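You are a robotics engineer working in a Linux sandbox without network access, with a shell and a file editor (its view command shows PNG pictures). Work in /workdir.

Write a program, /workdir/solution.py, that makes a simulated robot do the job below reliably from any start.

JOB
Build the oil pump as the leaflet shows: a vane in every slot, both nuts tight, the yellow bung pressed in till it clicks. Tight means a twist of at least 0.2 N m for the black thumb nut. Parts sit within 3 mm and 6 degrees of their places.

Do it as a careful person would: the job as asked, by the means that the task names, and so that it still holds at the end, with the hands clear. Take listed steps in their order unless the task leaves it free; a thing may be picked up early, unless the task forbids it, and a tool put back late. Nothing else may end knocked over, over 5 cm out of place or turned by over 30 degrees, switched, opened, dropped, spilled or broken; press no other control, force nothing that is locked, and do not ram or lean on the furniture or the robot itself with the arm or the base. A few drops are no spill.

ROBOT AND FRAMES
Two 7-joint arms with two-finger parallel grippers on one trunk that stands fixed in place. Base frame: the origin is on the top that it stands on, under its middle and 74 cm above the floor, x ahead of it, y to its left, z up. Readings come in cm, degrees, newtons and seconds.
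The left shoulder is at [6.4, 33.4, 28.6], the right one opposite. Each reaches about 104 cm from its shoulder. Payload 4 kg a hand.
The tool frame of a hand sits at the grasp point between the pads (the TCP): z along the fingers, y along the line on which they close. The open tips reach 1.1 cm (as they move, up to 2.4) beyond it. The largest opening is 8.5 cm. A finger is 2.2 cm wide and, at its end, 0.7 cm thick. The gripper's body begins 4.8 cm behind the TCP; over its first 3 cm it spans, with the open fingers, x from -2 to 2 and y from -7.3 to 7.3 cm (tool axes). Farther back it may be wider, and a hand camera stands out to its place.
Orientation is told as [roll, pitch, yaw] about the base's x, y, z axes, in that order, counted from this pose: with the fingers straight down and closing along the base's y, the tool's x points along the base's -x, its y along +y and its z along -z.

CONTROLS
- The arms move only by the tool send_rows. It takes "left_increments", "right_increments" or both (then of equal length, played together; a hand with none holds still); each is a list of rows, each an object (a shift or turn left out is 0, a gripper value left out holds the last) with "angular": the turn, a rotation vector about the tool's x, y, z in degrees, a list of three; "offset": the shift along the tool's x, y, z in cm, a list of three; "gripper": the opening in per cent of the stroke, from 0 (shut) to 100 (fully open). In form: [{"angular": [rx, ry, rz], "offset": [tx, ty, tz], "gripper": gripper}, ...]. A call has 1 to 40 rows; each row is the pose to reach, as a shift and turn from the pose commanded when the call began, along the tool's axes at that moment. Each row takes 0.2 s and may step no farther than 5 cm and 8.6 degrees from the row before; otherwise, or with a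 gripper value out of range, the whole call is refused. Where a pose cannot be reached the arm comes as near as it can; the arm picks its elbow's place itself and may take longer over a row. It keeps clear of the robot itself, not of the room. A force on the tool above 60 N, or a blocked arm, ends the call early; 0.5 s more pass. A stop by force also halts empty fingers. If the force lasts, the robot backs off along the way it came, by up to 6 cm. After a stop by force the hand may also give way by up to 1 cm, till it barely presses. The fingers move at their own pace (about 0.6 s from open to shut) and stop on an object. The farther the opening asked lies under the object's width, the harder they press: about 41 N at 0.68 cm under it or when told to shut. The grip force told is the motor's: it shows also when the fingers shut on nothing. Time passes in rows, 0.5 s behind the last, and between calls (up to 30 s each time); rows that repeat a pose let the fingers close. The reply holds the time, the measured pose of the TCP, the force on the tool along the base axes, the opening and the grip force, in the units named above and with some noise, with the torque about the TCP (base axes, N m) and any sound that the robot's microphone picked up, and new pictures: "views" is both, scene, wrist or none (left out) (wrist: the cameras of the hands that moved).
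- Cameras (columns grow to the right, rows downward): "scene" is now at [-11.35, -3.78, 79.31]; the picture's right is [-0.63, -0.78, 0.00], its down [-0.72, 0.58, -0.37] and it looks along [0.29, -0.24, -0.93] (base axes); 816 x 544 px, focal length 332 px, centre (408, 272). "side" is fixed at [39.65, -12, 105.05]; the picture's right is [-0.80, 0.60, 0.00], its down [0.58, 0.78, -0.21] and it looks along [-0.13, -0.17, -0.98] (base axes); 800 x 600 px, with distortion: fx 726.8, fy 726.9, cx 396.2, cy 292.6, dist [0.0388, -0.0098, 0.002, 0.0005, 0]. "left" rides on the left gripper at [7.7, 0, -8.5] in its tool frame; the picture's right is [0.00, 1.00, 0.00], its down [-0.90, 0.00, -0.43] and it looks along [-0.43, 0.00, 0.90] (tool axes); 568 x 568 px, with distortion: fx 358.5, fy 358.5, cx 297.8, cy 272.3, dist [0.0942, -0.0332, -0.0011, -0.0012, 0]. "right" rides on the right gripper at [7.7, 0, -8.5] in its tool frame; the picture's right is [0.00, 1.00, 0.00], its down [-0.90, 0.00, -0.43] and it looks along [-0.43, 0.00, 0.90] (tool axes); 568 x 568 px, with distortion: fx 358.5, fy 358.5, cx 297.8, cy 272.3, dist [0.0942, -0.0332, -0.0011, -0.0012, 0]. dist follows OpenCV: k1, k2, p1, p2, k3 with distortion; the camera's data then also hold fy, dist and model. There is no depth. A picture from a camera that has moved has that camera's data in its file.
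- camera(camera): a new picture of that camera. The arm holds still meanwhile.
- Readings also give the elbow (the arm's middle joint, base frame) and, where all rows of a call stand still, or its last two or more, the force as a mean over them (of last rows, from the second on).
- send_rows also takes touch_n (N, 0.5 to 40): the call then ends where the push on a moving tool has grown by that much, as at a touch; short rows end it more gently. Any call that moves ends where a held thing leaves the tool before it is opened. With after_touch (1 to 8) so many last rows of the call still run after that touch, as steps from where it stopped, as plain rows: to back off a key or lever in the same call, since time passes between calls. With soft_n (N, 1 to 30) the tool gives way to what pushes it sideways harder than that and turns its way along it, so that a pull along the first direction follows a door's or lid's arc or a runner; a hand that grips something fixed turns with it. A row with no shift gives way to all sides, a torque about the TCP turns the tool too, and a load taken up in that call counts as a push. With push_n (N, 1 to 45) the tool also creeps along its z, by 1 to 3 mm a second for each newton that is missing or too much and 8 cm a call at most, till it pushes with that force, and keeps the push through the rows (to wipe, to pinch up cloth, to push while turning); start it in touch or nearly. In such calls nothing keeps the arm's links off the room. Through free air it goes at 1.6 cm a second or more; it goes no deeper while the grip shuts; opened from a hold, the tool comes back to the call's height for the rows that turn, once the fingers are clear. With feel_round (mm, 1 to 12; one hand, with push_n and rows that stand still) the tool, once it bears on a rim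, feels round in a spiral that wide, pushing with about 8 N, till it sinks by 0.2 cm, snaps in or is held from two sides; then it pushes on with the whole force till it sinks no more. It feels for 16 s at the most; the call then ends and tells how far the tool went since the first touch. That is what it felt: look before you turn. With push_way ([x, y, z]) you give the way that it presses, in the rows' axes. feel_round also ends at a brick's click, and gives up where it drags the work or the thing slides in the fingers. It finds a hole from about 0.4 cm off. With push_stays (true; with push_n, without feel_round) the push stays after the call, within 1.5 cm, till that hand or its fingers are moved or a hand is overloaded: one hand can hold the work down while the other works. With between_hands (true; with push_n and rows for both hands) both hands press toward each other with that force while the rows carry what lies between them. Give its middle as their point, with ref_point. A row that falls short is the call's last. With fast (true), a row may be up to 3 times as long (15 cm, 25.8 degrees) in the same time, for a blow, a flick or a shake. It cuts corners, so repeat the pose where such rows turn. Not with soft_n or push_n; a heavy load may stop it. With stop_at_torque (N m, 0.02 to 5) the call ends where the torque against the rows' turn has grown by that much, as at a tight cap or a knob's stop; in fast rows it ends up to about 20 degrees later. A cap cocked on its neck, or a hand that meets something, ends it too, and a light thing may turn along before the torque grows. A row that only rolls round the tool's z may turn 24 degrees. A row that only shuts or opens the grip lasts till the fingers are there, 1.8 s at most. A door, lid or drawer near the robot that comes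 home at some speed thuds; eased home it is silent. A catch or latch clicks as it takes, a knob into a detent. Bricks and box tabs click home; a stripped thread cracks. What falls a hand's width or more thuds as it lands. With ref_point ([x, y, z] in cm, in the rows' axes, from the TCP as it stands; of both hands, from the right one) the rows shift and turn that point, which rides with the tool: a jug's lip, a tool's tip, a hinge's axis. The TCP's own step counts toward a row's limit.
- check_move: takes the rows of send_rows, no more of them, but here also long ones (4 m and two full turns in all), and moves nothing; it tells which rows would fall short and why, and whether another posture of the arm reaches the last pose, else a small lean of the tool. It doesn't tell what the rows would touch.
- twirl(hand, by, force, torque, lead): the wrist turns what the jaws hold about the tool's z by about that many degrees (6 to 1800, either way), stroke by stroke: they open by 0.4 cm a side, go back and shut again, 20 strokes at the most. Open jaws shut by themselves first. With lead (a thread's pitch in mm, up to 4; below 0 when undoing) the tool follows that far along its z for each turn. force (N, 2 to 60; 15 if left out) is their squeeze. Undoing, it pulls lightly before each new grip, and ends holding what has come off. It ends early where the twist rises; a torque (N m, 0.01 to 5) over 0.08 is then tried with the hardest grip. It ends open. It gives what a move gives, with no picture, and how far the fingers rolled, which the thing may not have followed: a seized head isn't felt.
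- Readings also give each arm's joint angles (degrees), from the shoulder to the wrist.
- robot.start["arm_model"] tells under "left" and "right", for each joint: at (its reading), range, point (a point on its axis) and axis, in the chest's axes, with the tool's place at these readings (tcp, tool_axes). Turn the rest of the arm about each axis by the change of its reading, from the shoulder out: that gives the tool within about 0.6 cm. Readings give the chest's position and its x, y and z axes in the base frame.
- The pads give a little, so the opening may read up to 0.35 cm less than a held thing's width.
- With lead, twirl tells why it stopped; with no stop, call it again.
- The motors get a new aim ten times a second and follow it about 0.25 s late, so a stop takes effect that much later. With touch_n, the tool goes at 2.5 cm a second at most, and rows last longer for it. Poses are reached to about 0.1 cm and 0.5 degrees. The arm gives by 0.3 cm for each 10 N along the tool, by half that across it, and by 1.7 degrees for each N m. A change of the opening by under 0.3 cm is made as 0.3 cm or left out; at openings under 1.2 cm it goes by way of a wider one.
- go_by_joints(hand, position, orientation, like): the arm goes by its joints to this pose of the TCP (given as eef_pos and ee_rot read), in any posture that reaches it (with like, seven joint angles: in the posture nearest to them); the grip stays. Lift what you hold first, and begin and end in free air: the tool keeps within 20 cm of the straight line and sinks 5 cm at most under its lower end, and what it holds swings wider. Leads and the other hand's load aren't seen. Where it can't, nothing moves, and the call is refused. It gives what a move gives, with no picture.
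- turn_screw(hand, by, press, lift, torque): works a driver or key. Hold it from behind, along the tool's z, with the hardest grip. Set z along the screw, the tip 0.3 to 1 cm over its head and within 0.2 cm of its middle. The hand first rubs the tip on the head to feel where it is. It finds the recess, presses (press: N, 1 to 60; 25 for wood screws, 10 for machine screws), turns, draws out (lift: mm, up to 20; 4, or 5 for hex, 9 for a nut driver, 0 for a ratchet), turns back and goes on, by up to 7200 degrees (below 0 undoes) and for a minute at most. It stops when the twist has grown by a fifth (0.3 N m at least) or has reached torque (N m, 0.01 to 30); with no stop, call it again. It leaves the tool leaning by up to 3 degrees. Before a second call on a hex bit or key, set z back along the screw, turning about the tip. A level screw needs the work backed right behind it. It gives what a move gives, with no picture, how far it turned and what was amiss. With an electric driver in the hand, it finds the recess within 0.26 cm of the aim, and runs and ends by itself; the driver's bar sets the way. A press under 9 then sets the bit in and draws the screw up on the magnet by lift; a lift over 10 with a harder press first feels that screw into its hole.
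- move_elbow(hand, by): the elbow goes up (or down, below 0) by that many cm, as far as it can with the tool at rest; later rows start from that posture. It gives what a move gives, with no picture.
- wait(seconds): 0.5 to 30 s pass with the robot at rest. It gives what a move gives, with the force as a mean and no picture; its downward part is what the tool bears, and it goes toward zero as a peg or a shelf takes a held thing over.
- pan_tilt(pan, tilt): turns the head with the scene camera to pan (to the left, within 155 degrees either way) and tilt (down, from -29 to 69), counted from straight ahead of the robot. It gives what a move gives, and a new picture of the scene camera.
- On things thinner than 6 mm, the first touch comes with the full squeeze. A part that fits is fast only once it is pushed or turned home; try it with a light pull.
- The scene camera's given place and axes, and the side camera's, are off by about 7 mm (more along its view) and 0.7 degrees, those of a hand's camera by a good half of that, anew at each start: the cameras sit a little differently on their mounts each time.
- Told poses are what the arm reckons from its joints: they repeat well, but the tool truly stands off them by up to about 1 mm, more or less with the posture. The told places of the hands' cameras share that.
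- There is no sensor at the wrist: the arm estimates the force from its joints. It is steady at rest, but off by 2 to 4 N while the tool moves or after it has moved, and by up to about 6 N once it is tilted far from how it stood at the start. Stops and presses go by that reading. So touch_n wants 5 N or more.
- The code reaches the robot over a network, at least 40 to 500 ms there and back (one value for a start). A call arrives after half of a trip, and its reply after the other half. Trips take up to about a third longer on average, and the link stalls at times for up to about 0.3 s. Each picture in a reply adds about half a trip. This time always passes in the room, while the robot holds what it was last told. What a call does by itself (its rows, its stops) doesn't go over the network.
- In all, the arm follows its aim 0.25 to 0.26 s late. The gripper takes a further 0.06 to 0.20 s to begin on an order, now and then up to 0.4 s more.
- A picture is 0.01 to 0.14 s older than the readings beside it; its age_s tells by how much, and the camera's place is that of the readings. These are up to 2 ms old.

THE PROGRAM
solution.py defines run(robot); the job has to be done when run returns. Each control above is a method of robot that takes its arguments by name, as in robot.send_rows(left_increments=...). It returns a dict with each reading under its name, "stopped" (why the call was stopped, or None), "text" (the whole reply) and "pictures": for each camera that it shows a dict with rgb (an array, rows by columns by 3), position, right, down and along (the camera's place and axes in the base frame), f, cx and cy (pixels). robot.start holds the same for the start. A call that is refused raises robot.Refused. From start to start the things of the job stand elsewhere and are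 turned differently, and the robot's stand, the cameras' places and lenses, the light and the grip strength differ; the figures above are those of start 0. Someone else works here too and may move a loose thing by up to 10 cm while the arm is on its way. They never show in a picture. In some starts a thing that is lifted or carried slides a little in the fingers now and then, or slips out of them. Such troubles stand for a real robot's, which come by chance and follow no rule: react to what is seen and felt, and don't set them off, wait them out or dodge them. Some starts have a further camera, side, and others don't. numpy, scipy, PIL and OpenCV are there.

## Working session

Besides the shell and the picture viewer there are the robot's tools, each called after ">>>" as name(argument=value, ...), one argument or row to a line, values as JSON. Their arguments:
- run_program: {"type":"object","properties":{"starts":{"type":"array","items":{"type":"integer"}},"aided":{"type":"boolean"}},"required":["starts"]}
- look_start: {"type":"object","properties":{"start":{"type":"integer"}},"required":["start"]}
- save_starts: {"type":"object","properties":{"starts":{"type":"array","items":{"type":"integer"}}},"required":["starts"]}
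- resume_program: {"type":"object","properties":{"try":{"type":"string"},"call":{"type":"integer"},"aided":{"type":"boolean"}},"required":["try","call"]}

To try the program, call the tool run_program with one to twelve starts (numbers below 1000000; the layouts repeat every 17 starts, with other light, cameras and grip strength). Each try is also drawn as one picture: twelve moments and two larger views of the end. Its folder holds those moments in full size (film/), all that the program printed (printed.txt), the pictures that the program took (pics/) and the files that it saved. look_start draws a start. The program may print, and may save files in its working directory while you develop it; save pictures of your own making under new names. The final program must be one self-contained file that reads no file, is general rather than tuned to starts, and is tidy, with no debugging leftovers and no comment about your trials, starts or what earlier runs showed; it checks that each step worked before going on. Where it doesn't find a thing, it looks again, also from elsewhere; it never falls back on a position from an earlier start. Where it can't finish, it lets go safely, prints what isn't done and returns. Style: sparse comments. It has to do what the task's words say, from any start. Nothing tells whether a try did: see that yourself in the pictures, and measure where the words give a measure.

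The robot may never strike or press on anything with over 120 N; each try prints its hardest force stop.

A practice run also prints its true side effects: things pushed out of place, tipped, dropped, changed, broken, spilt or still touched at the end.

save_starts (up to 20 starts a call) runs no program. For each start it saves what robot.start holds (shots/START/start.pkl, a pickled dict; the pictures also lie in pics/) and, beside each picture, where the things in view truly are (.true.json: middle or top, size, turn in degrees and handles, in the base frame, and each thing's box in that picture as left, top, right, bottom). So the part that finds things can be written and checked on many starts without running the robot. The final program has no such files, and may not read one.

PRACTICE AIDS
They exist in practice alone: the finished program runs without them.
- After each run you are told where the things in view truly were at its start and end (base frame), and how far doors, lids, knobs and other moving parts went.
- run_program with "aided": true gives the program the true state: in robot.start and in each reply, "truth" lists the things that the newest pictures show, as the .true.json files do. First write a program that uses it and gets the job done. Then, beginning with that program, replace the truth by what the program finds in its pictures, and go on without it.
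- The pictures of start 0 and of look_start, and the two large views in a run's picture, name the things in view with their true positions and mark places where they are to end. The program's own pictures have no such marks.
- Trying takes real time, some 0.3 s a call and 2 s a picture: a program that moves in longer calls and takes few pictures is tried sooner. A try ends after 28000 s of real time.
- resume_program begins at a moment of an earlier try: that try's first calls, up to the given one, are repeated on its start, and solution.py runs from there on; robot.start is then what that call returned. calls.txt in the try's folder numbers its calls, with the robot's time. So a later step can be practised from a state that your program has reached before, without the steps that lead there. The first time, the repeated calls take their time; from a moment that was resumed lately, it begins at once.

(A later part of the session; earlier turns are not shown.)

```bash
cd /workdir; cat > dev/base0.py <<'E'
import pickle, time
import numpy as np
from scipy.spatial.transform import Rotation as Rot
R0 = np.diag([-1., 1., -1.])
def rot(yaw, lean=0., roll=0.):
    # camera side (tool +x) points along yaw; lean>0 tips the wrist toward the camera side
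    return Rot.from_euler('z', yaw + 180, degrees=True).as_matrix() @ R0 @ Rot.from_euler('yx', [-lean, roll], degrees=True).as_matrix()
def rpy(R):
    return Rot.from_matrix(R @ R0.T).as_euler('xyz', degrees=True)
def unrpy(a):
    return Rot.from_euler('xyz', a, degrees=True).as_matrix() @ R0
class B:
    def __init__(s, robot):
        s.r = robot; s.last = robot.start; s.pics = []
    def pose(s, h):
        return np.array(s.last[h + '_eef_pos']), unrpy(s.last[h + '_ee_rot'])
    def rows(s, h, p, R, step=3., grip=None):
        p0, Ra = s.pose(h)
        d = Ra.T @ (np.array(p) - p0); w = Rot.from_matrix(Ra.T @ R).as_rotvec(degrees=True)
        n = max(1, int(np.ceil(max(np.linalg.norm(d) / step, np.linalg.norm(w) / 8))))
        out = [dict(offset=list(map(float, d * k / n)), angular=list(map(float, w * k / n))) for k in range(1, n + 1)]
        if grip is not None:
            for o in out: o['gripper'] = grip
        return out
    def move(s, h, p, R, step=3., grip=None, **kw):
        s.last = s.r.send_rows(**{h + '_increments': s.rows(h, p, R, step, grip)}, **kw)
        q, Q = s.pose(h)
        print('move', np.round(p, 1), 'err', np.round(q - p, 2), np.round(Rot.from_matrix(Q.T @ R).magnitude() * 57.3, 2), s.last['stopped'], s.last[h + '_joint angles'], s.last[h + '_elbow'])
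        return s.last
    def joints(s, h, p, R, **kw):
        try:
            s.last = s.r.go_by_joints(hand=h, position=list(map(float, p)), orientation=list(map(float, rpy(R))), **kw)
            q, Q = s.pose(h)
            print('joints', np.round(p, 1), 'err', np.round(q - p, 2), np.round(Rot.from_matrix(Q.T @ R).magnitude() * 57.3, 2), s.last['stopped'], s.last[h + '_joint angles'], s.last[h + '_elbow'], s.last['time'])
            return True
        except s.r.Refused as e:
            print('refused', np.round(p, 1), e); return False
    def shot(s, h):
        s.last = s.r.camera(camera=h); s.pics.append(s.last); return s.last
    def save(s):
        pickle.dump([dict(p) for p in s.pics], open('shots.pkl', 'wb'))
E
cat dev/base0.py > solution.py; cat >> solution.py <<'E'
def run(robot):
    b=B(robot); h='left'
    print(robot.start.get('truth'))
    print(dir(robot))
    b.move(h,[19,62,22],rot(180))
    r=b.shot(h); print(r['text']); print(r.keys())
    for p,R in (([18.5,51,8],rot(180)),([18.5,51,8],rot(90)),([18.5,47,8],rot(0)),([18.5,47,8],rot(90,20)),([12,40,4],rot(90,20)),([12,40,4],rot(45,40))):
        p0,Ra=b.pose(h)
        r=robot.check_move(left_increments=[dict(offset=list(Ra.T@(p-p0)),angular=list(Rot.from_matrix(Ra.T@R).as_rotvec(degrees=True)))])
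        print(p,r)
    for p,R in (([19,55,16],rot(90,15)),([19,52,13],rot(90,25)),([19,52,13],rot(45,25)),([19,52,13],rot(0,25)),([19,52,13],rot(45,50)),([20,43,14],rot(30,30)),([20,41,7],rot(30,30)),([20,41,14],rot(30,30)),
                ([22,26,14],rot(0,25)),([22,26,6],rot(0,25)),([22,26,6],rot(0,50)),([22,26,16],rot(0,25)),([19,55,18],rot(45,25)),([9,64.5,14],rot(90,25)),([9,64.5,7],rot(90,25)),([15,77.5,7],rot(90,25)),([15,77.5,5],rot(90,50)),([20.3,63,5],rot(90,25)),([20.3,63,4],rot(90,50)),([10,60,15],rot(90,25)),([2.2,46.8,8],rot(100,40))):
        b.move(h,p,R); b.shot(h)
    b.save()
E
```

```text
(no output)
```

>>> run_program(
  starts=[2],
  aided=true,
)

```text
start 2: the program crashed; ended at 3 s after 2 calls; force stops 0; side effects: none; picture: runs/002_start2/film.png
truly, at the start (base frame, cm): port plate middle [15.0, 77.5, 2.2], turned -90.0 degrees; port plate middle [24.0, 77.5, 2.2], turned -90.0 degrees; pump rotor middle [20.2, 40.9, 1.2], turned 177.0 degrees; cam ring middle [8.8, 64.5, 1.2], turned 120.0 degrees; pump vane middle [16.5, 30.2, 1.8], turned 0.0 degrees; pump vane middle [16.5, 26.0, 1.8], turned 0.0 degrees; pump vane middle [16.5, 21.8, 1.8], turned 0.0 degrees; pump vane middle [24.0, 30.2, 1.8], turned 0.0 degrees; pump vane middle [24.0, 26.0, 1.8], turned 0.0 degrees; pump vane middle [24.0, 21.8, 1.8], turned 0.0 degrees; pump cover middle [2.2, 46.8, 0.9], turned -172.0 degrees; black thumb nut middle [20.3, 62.9, 0.8], turned 54.0 degrees; black thumb nut middle [20.2, 32.0, 0.8], turned -172.0 degrees; priming bung middle [6.9, 21.0, 1.0], turned -158.0 degrees; pen pot middle [52.0, 13.0, 4.9], turned -90.0 degrees; box leaflet middle [44.9, -25.0, 13.3], turned -90.0 degrees
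truly, at the end (base frame, cm): port plate middle [15.0, 77.5, 2.2], turned -90.0 degrees; port plate middle [24.0, 77.5, 2.2], turned -90.0 degrees; pump rotor middle [20.2, 40.9, 1.2], turned 177.0 degrees; cam ring middle [8.8, 64.5, 1.2], turned 120.0 degrees; pump vane middle [16.5, 30.2, 1.8], turned 0.0 degrees; pump vane middle [16.5, 26.0, 1.8], turned 0.0 degrees; pump vane middle [16.5, 21.8, 1.8], turned 0.0 degrees; pump vane middle [24.0, 30.2, 1.8], turned 0.0 degrees; pump vane middle [24.0, 26.0, 1.8], turned 0.0 degrees; pump vane middle [24.0, 21.8, 1.8], turned 0.0 degrees; pump cover middle [2.2, 46.8, 0.9], turned -172.0 degrees; black thumb nut middle [20.3, 62.9, 0.8], turned 54.0 degrees; black thumb nut middle [20.2, 32.0, 0.8], turned -172.0 degrees; priming bung middle [6.9, 21.0, 1.0], turned -158.0 degrees; pump leaflet middle [47.6, 50.5, 13.3], turned -83.0 degrees; pen pot middle [52.0, 13.0, 4.9], turned -90.0 degrees
.3], 'yaw': 0.0, 'tilt': 0, 'foot_top_z': [0.6, 2.9]}, {'name': 'pump vane', 'centre': [16.5, 21.8, 1.8], 'size': [1.1, 0.5, 2.3], 'yaw': 0.0, 'tilt': 0, 'foot_top_z': [0.6, 2.9]}, {'name': 'pump vane', 'centre': [24.0, 30.2, 1.8], 'size': [1.1, 0.5, 2.3], 'yaw': 0.0, 'tilt': 0, 'foot_top_z': [0.6, 2.9]}, {'name': 'pump vane', 'centre': [24.0, 26.0, 1.8], 'size': [1.1, 0.5, 2.3], 'yaw': 0.0, 'tilt': 0, 'foot_top_z': [0.6, 2.9]}, {'name': 'pump vane', 'centre': [24.0, 21.8, 1.8], 'size': [1.1, 0.5, 2.3], 'yaw': 0.0, 'tilt': 0, 'foot_top_z': [0.6, 2.9]}, {'name': 'pump cover', 'centre': [2.2, 46.8, 0.9], 'size': [10.2, 5.4, 1.7], 'yaw': -172.0, 'tilt': 0, 'foot_top_z': [0.0, 1.7]}, {'name': 'black thumb nut', 'centre': [20.3, 62.9, 0.8], 'size': [2.6, 2.6, 1.5], 'yaw': 54.0, 'tilt': 0, 'foot_top_z': [0.0, 1.5]}, {'name':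 'black thumb nut', 'centre': [20.2, 32.0, 0.8], 'size': [2.6, 2.6, 1.5], 'yaw': -172.0, 'tilt': 0, 'foot_top_z': [0.0, 1.5]}, {'name': 'priming bung', 'centre': [6.9, 21.0, 1.0], 'size': [2.0, 2.0, 2.0], 'yaw': -158.0, 'tilt': 0, 'foot_top_z': [0.0, 2.0]}, {'name': 'pen pot', 'centre': [52.0, 13.0, 4.9], 'size': [8.0, 8.0, 9.8], 'yaw': -90.0, 'tilt': 0, 'foot_top_z': [0.0, 9.8]}, {'name': 'box leaflet', 'centre': [44.9, -25.0, 13.3], 'size': [42.0, 19.3, 26.5], 'yaw': -90.0, 'tilt': 0, 'foot_top_z': [0.0, 26.5]}]
['Refused', '__class__', '__delattr__', '__dict__', '__dir__', '__doc__', '__eq__', '__firstlineno__', '__format__', '__ge__', '__getattr__', '__getattribute__', '__getstate__', '__gt__', '__hash__', '__init__', '__init_subclass__', '__le__', '__lt__', '__module__', '__ne__', '__new__', '__reduce__', '__reduce_ex__', '__repr__', '__setattr__', '__sizeof__', '__static_attributes__', '__str__', '__subclasshook__', '__weakref__', '_answer', '_n', 'start']
move [19 62 22] err [ 0.02 -0.01 -0.02] 0.22 None [-66.2, 7.7, -0.3, 115.8, 0.2, 56.6, -114.1] [7.8, 38.39, 70.31]
taken
dict_keys(['stopped', 'text', 'taken', 'truth', 'pictures'])
Traceback (most recent call last):
  File "solution.py", line 49, in run
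    p0,Ra=b.pose(h)
          ~~~~~~^^^
  File "solution.py", line 16, in pose
    return np.array(s.last[h + '_eef_pos']), unrpy(s.last[h + '_ee_rot'])
                    ~~~~~~^^^^^^^^^^^^^^^^
KeyError: 'left_eef_pos'
```

```bash
cd /workdir; sed -i "s/s.last = s.r.camera(camera=h); s.pics.append(s.last); return s.last/r = dict(s.last); r.update(s.r.camera(camera=h)); s.pics.append(r); return r/" dev/base0.py solution.py; sed -i "/robot.start.get('truth')/d; /print(dir(robot))/d" solution.py
```

```text
(no output)
```

>>> run_program(
  starts=[2],
  aided=true,
)

```text
start 2: the program ran to its end; ended at 59 s after 50 calls; force stops 0; side effects: none; picture: runs/003_start2/film.png
truly, at the start (base frame, cm): port plate middle [15.0, 77.5, 2.2], turned -90.0 degrees; port plate middle [24.0, 77.5, 2.2], turned -90.0 degrees; pump rotor middle [20.2, 40.9, 1.2], turned 177.0 degrees; cam ring middle [8.8, 64.5, 1.2], turned 120.0 degrees; pump vane middle [16.5, 30.2, 1.8], turned 0.0 degrees; pump vane middle [16.5, 26.0, 1.8], turned 0.0 degrees; pump vane middle [16.5, 21.8, 1.8], turned 0.0 degrees; pump vane middle [24.0, 30.2, 1.8], turned 0.0 degrees; pump vane middle [24.0, 26.0, 1.8], turned 0.0 degrees; pump vane middle [24.0, 21.8, 1.8], turned 0.0 degrees; pump cover middle [2.2, 46.8, 0.9], turned -172.0 degrees; black thumb nut middle [20.3, 62.9, 0.8], turned 54.0 degrees; black thumb nut middle [20.2, 32.0, 0.8], turned -172.0 degrees; priming bung middle [6.9, 21.0, 1.0], turned -158.0 degrees; pen pot middle [52.0, 13.0, 4.9], turned -90.0 degrees; box leaflet middle [44.9, -25.0, 13.3], turned -90.0 degrees
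truly, at the end (base frame, cm): port plate middle [15.0, 77.5, 2.2], turned -90.0 degrees; port plate middle [24.0, 77.5, 2.2], turned -90.0 degrees; pump rotor middle [14.2, 37.2, 1.2], turned 172.0 degrees; cam ring middle [8.8, 64.5, 1.2], turned 120.0 degrees; pump vane middle [16.5, 30.2, 1.8], turned 0.0 degrees; pump vane middle [16.5, 26.0, 1.8], turned 0.0 degrees; pump vane middle [16.5, 21.8, 1.8], turned 0.0 degrees; pump vane middle [24.0, 30.2, 1.8], turned 0.0 degrees; pump vane middle [24.0, 26.0, 1.8], turned 0.0 degrees; pump vane middle [24.0, 21.8, 1.8], turned 0.0 degrees; pump cover middle [2.2, 46.8, 0.9], turned -172.0 degrees; black thumb nut middle [20.3, 62.9, 0.8], turned 54.0 degrees; black thumb nut middle [20.2, 32.0, 0.8], turned -172.0 degrees; priming bung middle [6.9, 21.0, 1.0], turned -158.0 degrees; pen pot middle [52.0, 13.0, 4.9], turned -90.0 degrees; box leaflet middle [44.9, -25.0, 13.3], turned -90.0 degrees
truly, parts that move: spares box inner wall turns from 90 (shut) to 0 (open) degrees: 0 at the start, 0 to 0 on the way, 0 at the end
, 'foot_top_z': [0.0, 9.8]}], 'pictures': {}}
move [19 55 16] err [-0.03  0.03  0.01] 0.14 None [-78.2, 16.5, -13.9, 121.4, -3.0, 56.0, -23.6] [7.91, 44.7, 69.01]
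move [19 52 13] err [ 0.03 -0.03 -0.02] 0.2 None [-79.8, 25.1, -15.4, 121.6, -4.7, 57.1, -22.0] [8.6, 50.5, 66.78]
move [19 52 13] err [0.05 0.   0.02] 0.34 None [-69.7, 27.2, -23.3, 119.1, 12.3, 61.4, -6.9] [12.09, 51.0, 66.1]
move [19 52 13] err [-0.05 -0.01 -0.05] 0.34 None [-60.6, 25.7, -31.9, 125.4, 29.4, 59.6, 7.7] [14.3, 49.0, 66.59]
move [19 52 13] err [-0.03  0.01  0.06] 0.64 None [-62.5, 45.2, -18.1, 102.2, 11.3, 84.9, -8.4] [19.2, 59.61, 58.4]
move [20 43 14] err [0.01 0.02 0.02] 0.3 None [-54.1, 25.3, -27.5, 124.9, 10.6, 63.2, -11.2] [15.9, 47.69, 66.7]
move [20 41  7] err [-0.07 -0.03 -0.03] 0.2 None [-48.7, 36.0, -25.2, 130.3, 15.5, 48.2, -19.5] [21.71, 51.8, 62.8]
move [20 41 14] err [ 0.03 -0.06  0.  ] 0.3 None [-52.5, 24.6, -28.9, 126.7, 8.9, 61.9, -13.8] [16.02, 47.12, 67.0]
move [22 26 14] err [ 0.04  0.02 -0.02] 0.28 None [-20.4, 24.7, -43.5, 128.3, 8.3, 57.2, -29.6] [21.9, 39.71, 67.0]
move [22 26  6] err [-0.05  0.1  -0.04] 0.22 None [-12.9, 37.7, -35.5, 132.9, 18.5, 41.1, -37.8] [30.6, 39.3, 62.09]
move [22 26  6] err [-0.01 -0.06  0.04] 0.57 None [-13.0, 55.1, -33.4, 114.7, 12.6, 65.9, -30.5] [39.31, 41.31, 52.91]
move [22 26 16] err [ 0.09 -0.06  0.03] 0.4 None [-22.6, 21.8, -46.0, 126.5, 6.6, 61.5, -28.8] [19.81, 39.5, 67.78]
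move [19 55 18] err [-0.12  0.02 -0.08] 0.28 None [-69.8, 23.4, -19.6, 111.3, 10.1, 72.2, -0.6] [11.19, 48.7, 67.3]
move [ 9.  64.5 14. ] err [ 0.18 -0.01  0.03] 0.49 None [-89.5, 32.5, -5.5, 102.3, 1.1, 70.4, -6.1] [5.6, 55.6, 64.09]
move [ 9.  64.5  7. ] err [-0.07  0.12  0.01] 0.33 None [-90.3, 39.9, -5.6, 105.6, 1.7, 59.4, -6.2] [5.3, 59.9, 60.9]
move [15.  77.5  7. ] err [-0.03 -0.09 -0.01] 0.37 None [-84.2, 52.7, -5.8, 75.1, 0.4, 77.1, -10.3] [8.79, 66.31, 54.09]
move [15.  77.5  5. ] err [0.03 0.05 0.06] 0.3 None [-84.3, 75.7, -5.2, 41.2, -2.5, 112.6, -9.4] [9.5, 73.6, 39.11]
move [20.3 63.   5. ] err [0.05 0.01 0.02] 0.26 None [-77.4, 43.1, -8.2, 104.7, -3.4, 56.1, -17.4] [11.71, 61.1, 59.41]
move [20.3 63.   4. ] err [-0.06  0.    0.  ] 0.28 None [-79.8, 61.5, -8.3, 82.1, -5.8, 85.2, -14.2] [12.02, 69.41, 48.8]
move [10 60 15] err [-0.01 -0.11 -0.02] 0.3 None [-89.8, 27.0, -6.9, 110.5, -0.1, 67.4, -7.1] [5.5, 52.1, 66.1]
move [ 2.2 46.8  8. ] err [-0.05  0.   -0.01] 0.25 None [-102.9, 37.5, -0.6, 126.7, 2.4, 55.8, 0.1] [-0.19, 57.91, 62.0]
```

```bash
cd /workdir; ls runs runs/*/ runs/*/pics; cat runs/003*/printed.txt
```

```text
runs:
002_start2
003_start2

runs/002_start2/:
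calls.txt
film
film.png
pics
printed.txt
solution.py

runs/002_start2/pics:
000_left.json
000_left.png
000_right.json
000_right.png
000_scene.json
000_scene.png
000_side.json
000_side.png
002_left.json
002_left.png

runs/003_start2/:
calls.txt
film
film.png
pics
printed.txt
shots.pkl
solution.py

runs/003_start2/pics:
000_left.json
000_left.png
000_right.json
000_right.png
000_scene.json
000_scene.png
000_side.json
000_side.png
002_left.json
002_left.png
011_left.json
011_left.png
013_left.json
013_left.png
015_left.json
015_left.png
018_left.json
018_left.png
020_left.json
020_left.png
023_left.json
023_left.png
025_left.json
025_left.png
027_left.json
027_left.png
030_left.json
030_left.png
032_left.json
032_left.png
034_left.json
034_left.png
037_left.json
037_left.png
039_left.json
039_left.png
042_left.json
042_left.png
044_left.json
044_left.png
047_left.json
047_left.png
049_left.json
049_left.png
051_left.json
051_left.png
054_left.json
054_left.png
056_left.json
056_left.png
059_left.json
059_left.png
move [19 62 22] err [ 0.02 -0.01 -0.02] 0.22 None [-66.2, 7.7, -0.3, 115.8, 0.2, 56.6, -114.1] [7.8, 38.39, 70.31]
taken
dict_keys(['stopped', 'text', 'time', 'left_eef_pos', 'left_ee_rot', 'left_wrist_force', 'left_wrist_torque', 'left_opening', 'left_finger_force', 'left_joint angles', 'left_elbow', 'right_eef_pos', 'right_ee_rot', 'right_wrist_force', 'right_wrist_torque', 'right_opening', 'right_finger_force', 'right_joint angles', 'right_elbow', "left joints allow a turn about the tool's z of", 'chest position', 'chest axes', 'truth', 'pictures', 'taken'])
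[18.5, 51, 8] {'stopped': None, 'text': 'every row is in reach', 'every row is in reach': '', 'truth': [{'name': 'port plate', 'centre': [15.0, 77.5, 2.2], 'size': [10.2, 5.4, 0.6], 'yaw': -90.0, 'tilt': 0, 'foot_top_z': [1.9, 2.5]}, {'name': 'port plate', 'centre': [24.0, 77.5, 2.2], 'size': [10.2, 5.4, 0.6], 'yaw': -90.0, 'tilt': 0, 'foot_top_z': [1.9, 2.5]}, {'name': 'pump rotor', 'centre': [20.2, 40.9, 1.2], 'size': [4.0, 4.1, 2.4], 'yaw': 177.0, 'tilt': 0, 'foot_top_z': [0.0, 2.4]}, {'name': 'cam ring', 'centre': [8.8, 64.5, 1.2], 'size': [10.2, 5.4, 2.4], 'yaw': 120.0, 'tilt': 0, 'foot_top_z': [0.0, 2.4]}, {'name': 'pump vane', 'centre': [16.5, 30.2, 1.8], 'size': [1.1, 0.5, 2.3], 'yaw': 0.0, 'tilt': 0, 'foot_top_z': [0.6, 2.9]}, {'name': 'pump vane', 'centre': [16.5, 26.0, 1.8], 'size': [1.1, 0.5, 2.3], 'yaw': 0.0, 'tilt': 0, 'foot_top_z': [0.6, 2.9]}, {'name': 'pump vane', 'centre': [16.5, 21.8, 1.8], 'size': [1.1, 0.5, 2.3], 'yaw': 0.0, 'tilt': 0, 'foot_top_z': [0.6, 2.9]}, {'name': 'pump vane', 'centre': [24.0, 30.2, 1.8], 'size': [1.1, 0.5, 2.3], 'yaw': 0.0, 'tilt': 0, 'foot_top_z': [0.6, 2.9]}, {'name': 'pump vane', 'centre': [24.0, 26.0, 1.8], 'size': [1.1, 0.5, 2.3], 'yaw': 0.0, 'tilt': 0, 'foot_top_z': [0.6, 2.9]}, {'name': 'pump vane', 'centre': [24.0, 21.8, 1.8], 'size': [1.1, 0.5, 2.3], 'yaw': 0.0, 'tilt': 0, 'foot_top_z': [0.6, 2.9]}, {'name': 'pump cover', 'centre': [2.2, 46.8, 0.9], 'size': [10.2, 5.4, 1.7], 'yaw': -172.0, 'tilt': 0, 'foot_top_z': [0.0, 1.7]}, {'name': 'black thumb nut', 'centre': [20.3, 62.9, 0.8], 'size': [2.6, 2.6, 1.5], 'yaw': 54.0, 'tilt': 0, 'foot_top_z': [0.0, 1.5]}, {'name': 'black thumb nut', 'centre': [20.2, 32.0, 0.8], 'size': [2.6, 2.6, 1.5], 'yaw': -172.0, 'tilt': 0, 'foot_top_z': [0.0, 1.5]}, {'name': 'priming bung', 'centre':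 [6.9, 21.0, 1.0], 'size': [2.0, 2.0, 2.0], 'yaw': -158.0, 'tilt': 0, 'foot_top_z': [0.0, 2.0]}, {'name': 'pump leaflet', 'centre': [47.6, 50.5, 13.3], 'size': [42.0, 19.3, 26.5], 'yaw': -83.0, 'tilt': 0, 'foot_top_z': [0.0, 26.5]}, {'name': 'pen pot', 'centre': [52.0, 13.0, 4.9], 'size': [8.0, 8.0, 9.8], 'yaw': -90.0, 'tilt': 0, 'foot_top_z': [0.0, 9.8]}], 'pictures': {}}
[18.5, 51, 8] {'stopped': None, 'text': 'every row is in reach', 'every row is in reach': '', 'truth': [{'name': 'port plate', 'centre': [15.0, 77.5, 2.2], 'size': [10.2, 5.4, 0.6], 'yaw': -90.0, 'tilt': 0, 'foot_top_z': [1.9, 2.5]}, {'name': 'port plate', 'centre': [24.0, 77.5, 2.2], 'size': [10.2, 5.4, 0.6], 'yaw': -90.0, 'tilt': 0, 'foot_top_z': [1.9, 2.5]}, {'name': 'pump rotor', 'centre': [20.2, 40.9, 1.2], 'size': [4.0, 4.1, 2.4], 'yaw': 177.0, 'tilt': 0, 'foot_top_z': [0.0, 2.4]}, {'name': 'cam ring', 'centre': [8.8, 64.5, 1.2], 'size': [10.2, 5.4, 2.4], 'yaw': 120.0, 'tilt': 0, 'foot_top_z': [0.0, 2.4]}, {'name': 'pump vane', 'centre': [16.5, 30.2, 1.8], 'size': [1.1, 0.5, 2.3], 'yaw': 0.0, 'tilt': 0, 'foot_top_z': [0.6, 2.9]}, {'name': 'pump vane', 'centre': [16.5, 26.0, 1.8], 'size': [1.1, 0.5, 2.3], 'yaw': 0.0, 'tilt': 0, 'foot_top_z': [0.6, 2.9]}, {'name': 'pump vane', 'centre': [16.5, 21.8, 1.8], 'size': [1.1, 0.5, 2.3], 'yaw': 0.0, 'tilt': 0, 'foot_top_z': [0.6, 2.9]}, {'name': 'pump vane', 'centre': [24.0, 30.2, 1.8], 'size': [1.1, 0.5, 2.3], 'yaw': 0.0, 'tilt': 0, 'foot_top_z': [0.6, 2.9]}, {'name': 'pump vane', 'centre': [24.0, 26.0, 1.8], 'size': [1.1, 0.5, 2.3], 'yaw': 0.0, 'tilt': 0, 'foot_top_z': [0.6, 2.9]}, {'name': 'pump vane', 'centre': [24.0, 21.8, 1.8], 'size': [1.1, 0.5, 2.3], 'yaw': 0.0, 'tilt': 0, 'foot_top_z': [0.6, 2.9]}, {'name': 'pump cover', 'centre': [2.2, 46.8, 0.9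], 'size': [10.2, 5.4, 1.7], 'yaw': -172.0, 'tilt': 0, 'foot_top_z': [0.0, 1.7]}, {'name': 'black thumb nut', 'centre': [20.3, 62.9, 0.8], 'size': [2.6, 2.6, 1.5], 'yaw': 54.0, 'tilt': 0, 'foot_top_z': [0.0, 1.5]}, {'name': 'black thumb nut', 'centre': [20.2, 32.0, 0.8], 'size': [2.6, 2.6, 1.5], 'yaw': -172.0, 'tilt': 0, 'foot_top_z': [0.0, 1.5]}, {'name': 'priming bung', 'centre': [6.9, 21.0, 1.0], 'size': [2.0, 2.0, 2.0], 'yaw': -158.0, 'tilt': 0, 'foot_top_z': [0.0, 2.0]}, {'name': 'pump leaflet', 'centre': [47.6, 50.5, 13.3], 'size': [42.0, 19.3, 26.5], 'yaw': -83.0, 'tilt': 0, 'foot_top_z': [0.0, 26.5]}, {'name': 'pen pot', 'centre': [52.0, 13.0, 4.9], 'size': [8.0, 8.0, 9.8], 'yaw': -90.0, 'tilt': 0, 'foot_top_z': [0.0, 9.8]}], 'pictures': {}}
[18.5, 47, 8] {'stopped': None, 'text': 'left hand would fall short: row 1 (row 1: joint 4 at its end (1 is at the shoulder); short by 4.4 cm and 38.0 degrees; no clear posture reaches the last pose from here; it does with the tool turned by [-15.0, 0.0, 0.0] degrees about the base axes)', 'left hand would fall short': 'row 1 (row 1: joint 4 at its end (1 is at the shoulder); short by 4.4 cm and 38.0 degrees; no clear posture reaches the last pose from here; it does with the tool turned by [-15.0, 0.0, 0.0] degrees about the base axes)', 'truth': [{'name': 'port plate', 'centre': [15.0, 77.5, 2.2], 'size': [10.2, 5.4, 0.6], 'yaw': -90.0, 'tilt': 0, 'foot_top_z': [1.9, 2.5]}, {'name': 'port plate', 'centre': [24.0, 77.5, 2.2], 'size': [10.2, 5.4, 0.6], 'yaw': -90.0, 'tilt': 0, 'foot_top_z': [1.9, 2.5]}, {'name': 'pump rotor', 'centre': [20.2, 40.9, 1.2], 'size': [4.0, 4.1, 2.4], 'yaw': 177.0, 'tilt': 0, 'foot_top_z': [0.0, 2.4]}, {'name': 'cam ring', 'centre': [8.8, 64.5, 1.2], 'size': [10.2, 5.4, 2.4], 'yaw': 120.0, 'tilt': 0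, 'foot_top_z': [0.0, 2.4]}, {'name': 'pump vane', 'centre': [16.5, 30.2, 1.8], 'size': [1.1, 0.5, 2.3], 'yaw': 0.0, 'tilt': 0, 'foot_top_z': [0.6, 2.9]}, {'name': 'pump vane', 'centre': [16.5, 26.0, 1.8], 'size': [1.1, 0.5, 2.3], 'yaw': 0.0, 'tilt': 0, 'foot_top_z': [0.6, 2.9]}, {'name': 'pump vane', 'centre': [16.5, 21.8, 1.8], 'size': [1.1, 0.5, 2.3], 'yaw': 0.0, 'tilt': 0, 'foot_top_z': [0.6, 2.9]}, {'name': 'pump vane', 'centre': [24.0, 30.2, 1.8], 'size': [1.1, 0.5, 2.3], 'yaw': 0.0, 'tilt': 0, 'foot_top_z': [0.6, 2.9]}, {'name': 'pump vane', 'centre': [24.0, 26.0, 1.8], 'size': [1.1, 0.5, 2.3], 'yaw': 0.0, 'tilt': 0, 'foot_top_z': [0.6, 2.9]}, {'name': 'pump vane', 'centre': [24.0, 21.8, 1.8], 'size': [1.1, 0.5, 2.3], 'yaw': 0.0, 'tilt': 0, 'foot_top_z': [0.6, 2.9]}, {'name': 'pump cover', 'centre': [2.2, 46.8, 0.9], 'size': [10.2, 5.4, 1.7], 'yaw': -172.0, 'tilt': 0, 'foot_top_z': [0.0, 1.7]}, {'name': 'black thumb nut', 'centre': [20.3, 62.9, 0.8], 'size': [2.6, 2.6, 1.5], 'yaw': 54.0, 'tilt': 0, 'foot_top_z': [0.0, 1.5]}, {'name': 'black thumb nut', 'centre': [20.2, 32.0, 0.8], 'size': [2.6, 2.6, 1.5], 'yaw': -172.0, 'tilt': 0, 'foot_top_z': [0.0, 1.5]}, {'name': 'priming bung', 'centre': [6.9, 21.0, 1.0], 'size': [2.0, 2.0, 2.0], 'yaw': -158.0, 'tilt': 0, 'foot_top_z': [0.0, 2.0]}, {'name': 'pump leaflet', 'centre': [47.6, 50.5, 13.3], 'size': [42.0, 19.3, 26.5], 'yaw': -83.0, 'tilt': 0, 'foot_top_z': [0.0, 26.5]}, {'name': 'pen pot', 'centre': [52.0, 13.0, 4.9], 'size': [8.0, 8.0, 9.8], 'yaw': -90.0, 'tilt': 0, 'foot_top_z': [0.0, 9.8]}], 'pictures': {}}
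[18.5, 47, 8] {'stopped': None, 'text': 'every row is in reach', 'every row is in reach': '', 'truth': [{'name': 'port plate', 'centre': [15.0, 77.5, 2.2], 'size': [10.2, 5.4, 0.6], 'yaw': -90.0, 'tilt': 0, 'foot_top_z': [1.9, 2.5]}, {'name': 'port plate', 'centre': [24.0, 77.5, 2.2], 'size': [10.2, 5.4, 0.6], 'yaw': -90.0, 'tilt': 0, 'foot_top_z': [1.9, 2.5]}, {'name': 'pump rotor', 'centre': [20.2, 40.9, 1.2], 'size': [4.0, 4.1, 2.4], 'yaw': 177.0, 'tilt': 0, 'foot_top_z': [0.0, 2.4]}, {'name': 'cam ring', 'centre': [8.8, 64.5, 1.2], 'size': [10.2, 5.4, 2.4], 'yaw': 120.0, 'tilt': 0, 'foot_top_z': [0.0, 2.4]}, {'name': 'pump vane', 'centre': [16.5, 30.2, 1.8], 'size': [1.1, 0.5, 2.3], 'yaw': 0.0, 'tilt': 0, 'foot_top_z': [0.6, 2.9]}, {'name': 'pump vane', 'centre': [16.5, 26.0, 1.8], 'size': [1.1, 0.5, 2.3], 'yaw': 0.0, 'tilt': 0, 'foot_top_z': [0.6, 2.9]}, {'name': 'pump vane', 'centre': [16.5, 21.8, 1.8], 'size': [1.1, 0.5, 2.3], 'yaw': 0.0, 'tilt': 0, 'foot_top_z': [0.6, 2.9]}, {'name': 'pump vane', 'centre': [24.0, 30.2, 1.8], 'size': [1.1, 0.5, 2.3], 'yaw': 0.0, 'tilt': 0, 'foot_top_z': [0.6, 2.9]}, {'name': 'pump vane', 'centre': [24.0, 26.0, 1.8], 'size': [1.1, 0.5, 2.3], 'yaw': 0.0, 'tilt': 0, 'foot_top_z': [0.6, 2.9]}, {'name': 'pump vane', 'centre': [24.0, 21.8, 1.8], 'size': [1.1, 0.5, 2.3], 'yaw': 0.0, 'tilt': 0, 'foot_top_z': [0.6, 2.9]}, {'name': 'pump cover', 'centre': [2.2, 46.8, 0.9], 'size': [10.2, 5.4, 1.7], 'yaw': -172.0, 'tilt': 0, 'foot_top_z': [0.0, 1.7]}, {'name': 'black thumb nut', 'centre': [20.3, 62.9, 0.8], 'size': [2.6, 2.6, 1.5], 'yaw': 54.0, 'tilt': 0, 'foot_top_z': [0.0, 1.5]}, {'name': 'black thumb nut', 'centre': [20.2, 32.0, 0.8], 'size': [2.6, 2.6, 1.5], 'yaw': -172.0, 'tilt': 0, 'foot_top_z': [0.0, 1.5]}, {'name': 'priming bung', 'centre':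 [6.9, 21.0, 1.0], 'size': [2.0, 2.0, 2.0], 'yaw': -158.0, 'tilt': 0, 'foot_top_z': [0.0, 2.0]}, {'name': 'pump leaflet', 'centre': [47.6, 50.5, 13.3], 'size': [42.0, 19.3, 26.5], 'yaw': -83.0, 'tilt': 0, 'foot_top_z': [0.0, 26.5]}, {'name': 'pen pot', 'centre': [52.0, 13.0, 4.9], 'size': [8.0, 8.0, 9.8], 'yaw': -90.0, 'tilt': 0, 'foot_top_z': [0.0, 9.8]}], 'pictures': {}}
[12, 40, 4] {'stopped': None, 'text': 'left hand would fall short: row 1 (row 1: joint 4 at its end (1 is at the shoulder); short by 7.7 cm and 24.0 degrees; no clear posture reaches the last pose from here; it does with the tool turned by [-11.0, 10.0, -4.0] degrees about the base axes)', 'left hand would fall short': 'row 1 (row 1: joint 4 at its end (1 is at the shoulder); short by 7.7 cm and 24.0 degrees; no clear posture reaches the last pose from here; it does with the tool turned by [-11.0, 10.0, -4.0] degrees about the base axes)', 'truth': [{'name': 'port plate', 'centre': [15.0, 77.5, 2.2], 'size': [10.2, 5.4, 0.6], 'yaw': -90.0, 'tilt': 0, 'foot_top_z': [1.9, 2.5]}, {'name': 'port plate', 'centre': [24.0, 77.5, 2.2], 'size': [10.2, 5.4, 0.6], 'yaw': -90.0, 'tilt': 0, 'foot_top_z': [1.9, 2.5]}, {'name': 'pump rotor', 'centre': [20.2, 40.9, 1.2], 'size': [4.0, 4.1, 2.4], 'yaw': 177.0, 'tilt': 0, 'foot_top_z': [0.0, 2.4]}, {'name': 'cam ring', 'centre': [8.8, 64.5, 1.2], 'size': [10.2, 5.4, 2.4], 'yaw': 120.0, 'tilt': 0, 'foot_top_z': [0.0, 2.4]}, {'name': 'pump vane', 'centre': [16.5, 30.2, 1.8], 'size': [1.1, 0.5, 2.3], 'yaw': 0.0, 'tilt': 0, 'foot_top_z': [0.6, 2.9]}, {'name': 'pump vane', 'centre': [16.5, 26.0, 1.8], 'size': [1.1, 0.5, 2.3], 'yaw': 0.0, 'tilt': 0, 'foot_top_z': [0.6, 2.9]}, {'name': 'pump vane', 'centre': [16.5, 21.8, 1.8], 'size': [1.1, 0.5, 2.3], 'yaw': 0.0, 'tilt': 0, 'foot_top_z':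 [0.6, 2.9]}, {'name': 'pump vane', 'centre': [24.0, 30.2, 1.8], 'size': [1.1, 0.5, 2.3], 'yaw': 0.0, 'tilt': 0, 'foot_top_z': [0.6, 2.9]}, {'name': 'pump vane', 'centre': [24.0, 26.0, 1.8], 'size': [1.1, 0.5, 2.3], 'yaw': 0.0, 'tilt': 0, 'foot_top_z': [0.6, 2.9]}, {'name': 'pump vane', 'centre': [24.0, 21.8, 1.8], 'size': [1.1, 0.5, 2.3], 'yaw': 0.0, 'tilt': 0, 'foot_top_z': [0.6, 2.9]}, {'name': 'pump cover', 'centre': [2.2, 46.8, 0.9], 'size': [10.2, 5.4, 1.7], 'yaw': -172.0, 'tilt': 0, 'foot_top_z': [0.0, 1.7]}, {'name': 'black thumb nut', 'centre': [20.3, 62.9, 0.8], 'size': [2.6, 2.6, 1.5], 'yaw': 54.0, 'tilt': 0, 'foot_top_z': [0.0, 1.5]}, {'name': 'black thumb nut', 'centre': [20.2, 32.0, 0.8], 'size': [2.6, 2.6, 1.5], 'yaw': -172.0, 'tilt': 0, 'foot_top_z': [0.0, 1.5]}, {'name': 'priming bung', 'centre': [6.9, 21.0, 1.0], 'size': [2.0, 2.0, 2.0], 'yaw': -158.0, 'tilt': 0, 'foot_top_z': [0.0, 2.0]}, {'name': 'pump leaflet', 'centre': [47.6, 50.5, 13.3], 'size': [42.0, 19.3, 26.5], 'yaw': -83.0, 'tilt': 0, 'foot_top_z': [0.0, 26.5]}, {'name': 'pen pot', 'centre': [52.0, 13.0, 4.9], 'size': [8.0, 8.0, 9.8], 'yaw': -90.0, 'tilt': 0, 'foot_top_z': [0.0, 9.8]}], 'pictures': {}}
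[12, 40, 4] {'stopped': None, 'text': 'every row is in reach', 'every row is in reach': '', 'truth': [{'name': 'port plate', 'centre': [15.0, 77.5, 2.2], 'size': [10.2, 5.4, 0.6], 'yaw': -90.0, 'tilt': 0, 'foot_top_z': [1.9, 2.5]}, {'name': 'port plate', 'centre': [24.0, 77.5, 2.2], 'size': [10.2, 5.4, 0.6], 'yaw': -90.0, 'tilt': 0, 'foot_top_z': [1.9, 2.5]}, {'name': 'pump rotor', 'centre': [20.2, 40.9, 1.2], 'size': [4.0, 4.1, 2.4], 'yaw': 177.0, 'tilt': 0, 'foot_top_z': [0.0, 2.4]}, {'name': 'cam ring', 'centre': [8.8, 64.5, 1.2], 'size': [10.2, 5.4, 2.4], 'yaw': 120.0, 'tilt': 0, 'foot_top_z': [0.0, 2.4]}, {'name': 'pump vane', 'centre': [16.5, 30.2, 1.8], 'size': [1.1, 0.5, 2.3], 'yaw': 0.0, 'tilt': 0, 'foot_top_z': [0.6, 2.9]}, {'name': 'pump vane', 'centre': [16.5, 26.0, 1.8], 'size': [1.1, 0.5, 2.3], 'yaw': 0.0, 'tilt': 0, 'foot_top_z': [0.6, 2.9]}, {'name': 'pump vane', 'centre': [16.5, 21.8, 1.8], 'size': [1.1, 0.5, 2.3], 'yaw': 0.0, 'tilt': 0, 'foot_top_z': [0.6, 2.9]}, {'name': 'pump vane', 'centre': [24.0, 30.2, 1.8], 'size': [1.1, 0.5, 2.3], 'yaw': 0.0, 'tilt': 0, 'foot_top_z': [0.6, 2.9]}, {'name': 'pump vane', 'centre': [24.0, 26.0, 1.8], 'size': [1.1, 0.5, 2.3], 'yaw': 0.0, 'tilt': 0, 'foot_top_z': [0.6, 2.9]}, {'name': 'pump vane', 'centre': [24.0, 21.8, 1.8], 'size': [1.1, 0.5, 2.3], 'yaw': 0.0, 'tilt': 0, 'foot_top_z': [0.6, 2.9]}, {'name': 'pump cover', 'centre': [2.2, 46.8, 0.9], 'size': [10.2, 5.4, 1.7], 'yaw': -172.0, 'tilt': 0, 'foot_top_z': [0.0, 1.7]}, {'name': 'black thumb nut', 'centre': [20.3, 62.9, 0.8], 'size': [2.6, 2.6, 1.5], 'yaw': 54.0, 'tilt': 0, 'foot_top_z': [0.0, 1.5]}, {'name': 'black thumb nut', 'centre': [20.2, 32.0, 0.8], 'size': [2.6, 2.6, 1.5], 'yaw': -172.0, 'tilt': 0, 'foot_top_z': [0.0, 1.5]}, {'name': 'priming bung', 'centre':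 [6.9, 21.0, 1.0], 'size': [2.0, 2.0, 2.0], 'yaw': -158.0, 'tilt': 0, 'foot_top_z': [0.0, 2.0]}, {'name': 'pump leaflet', 'centre': [47.6, 50.5, 13.3], 'size': [42.0, 19.3, 26.5], 'yaw': -83.0, 'tilt': 0, 'foot_top_z': [0.0, 26.5]}, {'name': 'pen pot', 'centre': [52.0, 13.0, 4.9], 'size': [8.0, 8.0, 9.8], 'yaw': -90.0, 'tilt': 0, 'foot_top_z': [0.0, 9.8]}], 'pictures': {}}
move [19 55 16] err [-0.03  0.03  0.01] 0.14 None [-78.2, 16.5, -13.9, 121.4, -3.0, 56.0, -23.6] [7.91, 44.7, 69.01]
move [19 52 13] err [ 0.03 -0.03 -0.02] 0.2 None [-79.8, 25.1, -15.4, 121.6, -4.7, 57.1, -22.0] [8.6, 50.5, 66.78]
move [19 52 13] err [0.05 0.   0.02] 0.34 None [-69.7, 27.2, -23.3, 119.1, 12.3, 61.4, -6.9] [12.09, 51.0, 66.1]
move [19 52 13] err [-0.05 -0.01 -0.05] 0.34 None [-60.6, 25.7, -31.9, 125.4, 29.4, 59.6, 7.7] [14.3, 49.0, 66.59]
move [19 52 13] err [-0.03  0.01  0.06] 0.64 None [-62.5, 45.2, -18.1, 102.2, 11.3, 84.9, -8.4] [19.2, 59.61, 58.4]
move [20 43 14] err [0.01 0.02 0.02] 0.3 None [-54.1, 25.3, -27.5, 124.9, 10.6, 63.2, -11.2] [15.9, 47.69, 66.7]
move [20 41  7] err [-0.07 -0.03 -0.03] 0.2 None [-48.7, 36.0, -25.2, 130.3, 15.5, 48.2, -19.5] [21.71, 51.8, 62.8]
move [20 41 14] err [ 0.03 -0.06  0.  ] 0.3 None [-52.5, 24.6, -28.9, 126.7, 8.9, 61.9, -13.8] [16.02, 47.12, 67.0]
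move [22 26 14] err [ 0.04  0.02 -0.02] 0.28 None [-20.4, 24.7, -43.5, 128.3, 8.3, 57.2, -29.6] [21.9, 39.71, 67.0]
move [22 26  6] err [-0.05  0.1  -0.04] 0.22 None [-12.9, 37.7, -35.5, 132.9, 18.5, 41.1, -37.8] [30.6, 39.3, 62.09]
move [22 26  6] err [-0.01 -0.06  0.04] 0.57 None [-13.0, 55.1, -33.4, 114.7, 12.6, 65.9, -30.5] [39.31, 41.31, 52.91]
move [22 26 16] err [ 0.09 -0.06  0.03] 0.4 None [-22.6, 21.8, -46.0, 126.5, 6.6, 61.5, -28.8] [19.81, 39.5, 67.78]
move [19 55 18] err [-0.12  0.02 -0.08] 0.28 None [-69.8, 23.4, -19.6, 111.3, 10.1, 72.2, -0.6] [11.19, 48.7, 67.3]
move [ 9.  64.5 14. ] err [ 0.18 -0.01  0.03] 0.49 None [-89.5, 32.5, -5.5, 102.3, 1.1, 70.4, -6.1] [5.6, 55.6, 64.09]
move [ 9.  64.5  7. ] err [-0.07  0.12  0.01] 0.33 None [-90.3, 39.9, -5.6, 105.6, 1.7, 59.4, -6.2] [5.3, 59.9, 60.9]
move [15.  77.5  7. ] err [-0.03 -0.09 -0.01] 0.37 None [-84.2, 52.7, -5.8, 75.1, 0.4, 77.1, -10.3] [8.79, 66.31, 54.09]
move [15.  77.5  5. ] err [0.03 0.05 0.06] 0.3 None [-84.3, 75.7, -5.2, 41.2, -2.5, 112.6, -9.4] [9.5, 73.6, 39.11]
move [20.3 63.   5. ] err [0.05 0.01 0.02] 0.26 None [-77.4, 43.1, -8.2, 104.7, -3.4, 56.1, -17.4] [11.71, 61.1, 59.41]
move [20.3 63.   4. ] err [-0.06  0.    0.  ] 0.28 None [-79.8, 61.5, -8.3, 82.1, -5.8, 85.2, -14.2] [12.02, 69.41, 48.8]
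move [10 60 15] err [-0.01 -0.11 -0.02] 0.3 None [-89.8, 27.0, -6.9, 110.5, -0.1, 67.4, -7.1] [5.5, 52.1, 66.1]
move [ 2.2 46.8  8. ] err [-0.05  0.   -0.01] 0.25 None [-102.9, 37.5, -0.6, 126.7, 2.4, 55.8, 0.1] [-0.19, 57.91, 62.0]
```

```bash
cd /workdir; cat > dev/mont.py <<'E'
import sys,cv2,numpy as np,os
def mont(files,out,cols=4,k=1.0,crop=None):
    ims=[]
    for f in files:
        im=cv2.imread(f)
        if crop: im=im[crop[1]:crop[3],crop[0]:crop[2]]
        im=cv2.resize(im,None,fx=k,fy=k,interpolation=cv2.INTER_CUBIC if k>1 else cv2.INTER_AREA)
        cv2.putText(im,os.path.basename(f)[:-4][:24],(3,16),0,.55,(0,0,255),2); ims.append(im)
    H=max(i.shape[0] for i in ims);W=max(i.shape[1] for i in ims)
    ims=[cv2.copyMakeBorder(i,0,H-i.shape[0],0,W-i.shape[1],0) for i in ims]
    while len(ims)%cols: ims.append(ims[0]*0)
    cv2.imwrite(out,np.vstack([np.hstack(ims[i:i+cols]) for i in range(0,len(ims),cols)]))
if __name__=='__main__':
    mont(sys.argv[4:],sys.argv[1],int(sys.argv[2]),float(sys.argv[3]))
E
f=(runs/003*/pics/0[0-9][0-9]_left.png); python3 dev/mont.py m0.png 4 0.9 ${f[@]:1:12};python3 dev/mont.py m1.png 4 0.9 ${f[@]:13:12}
```

```text
(no output)
```

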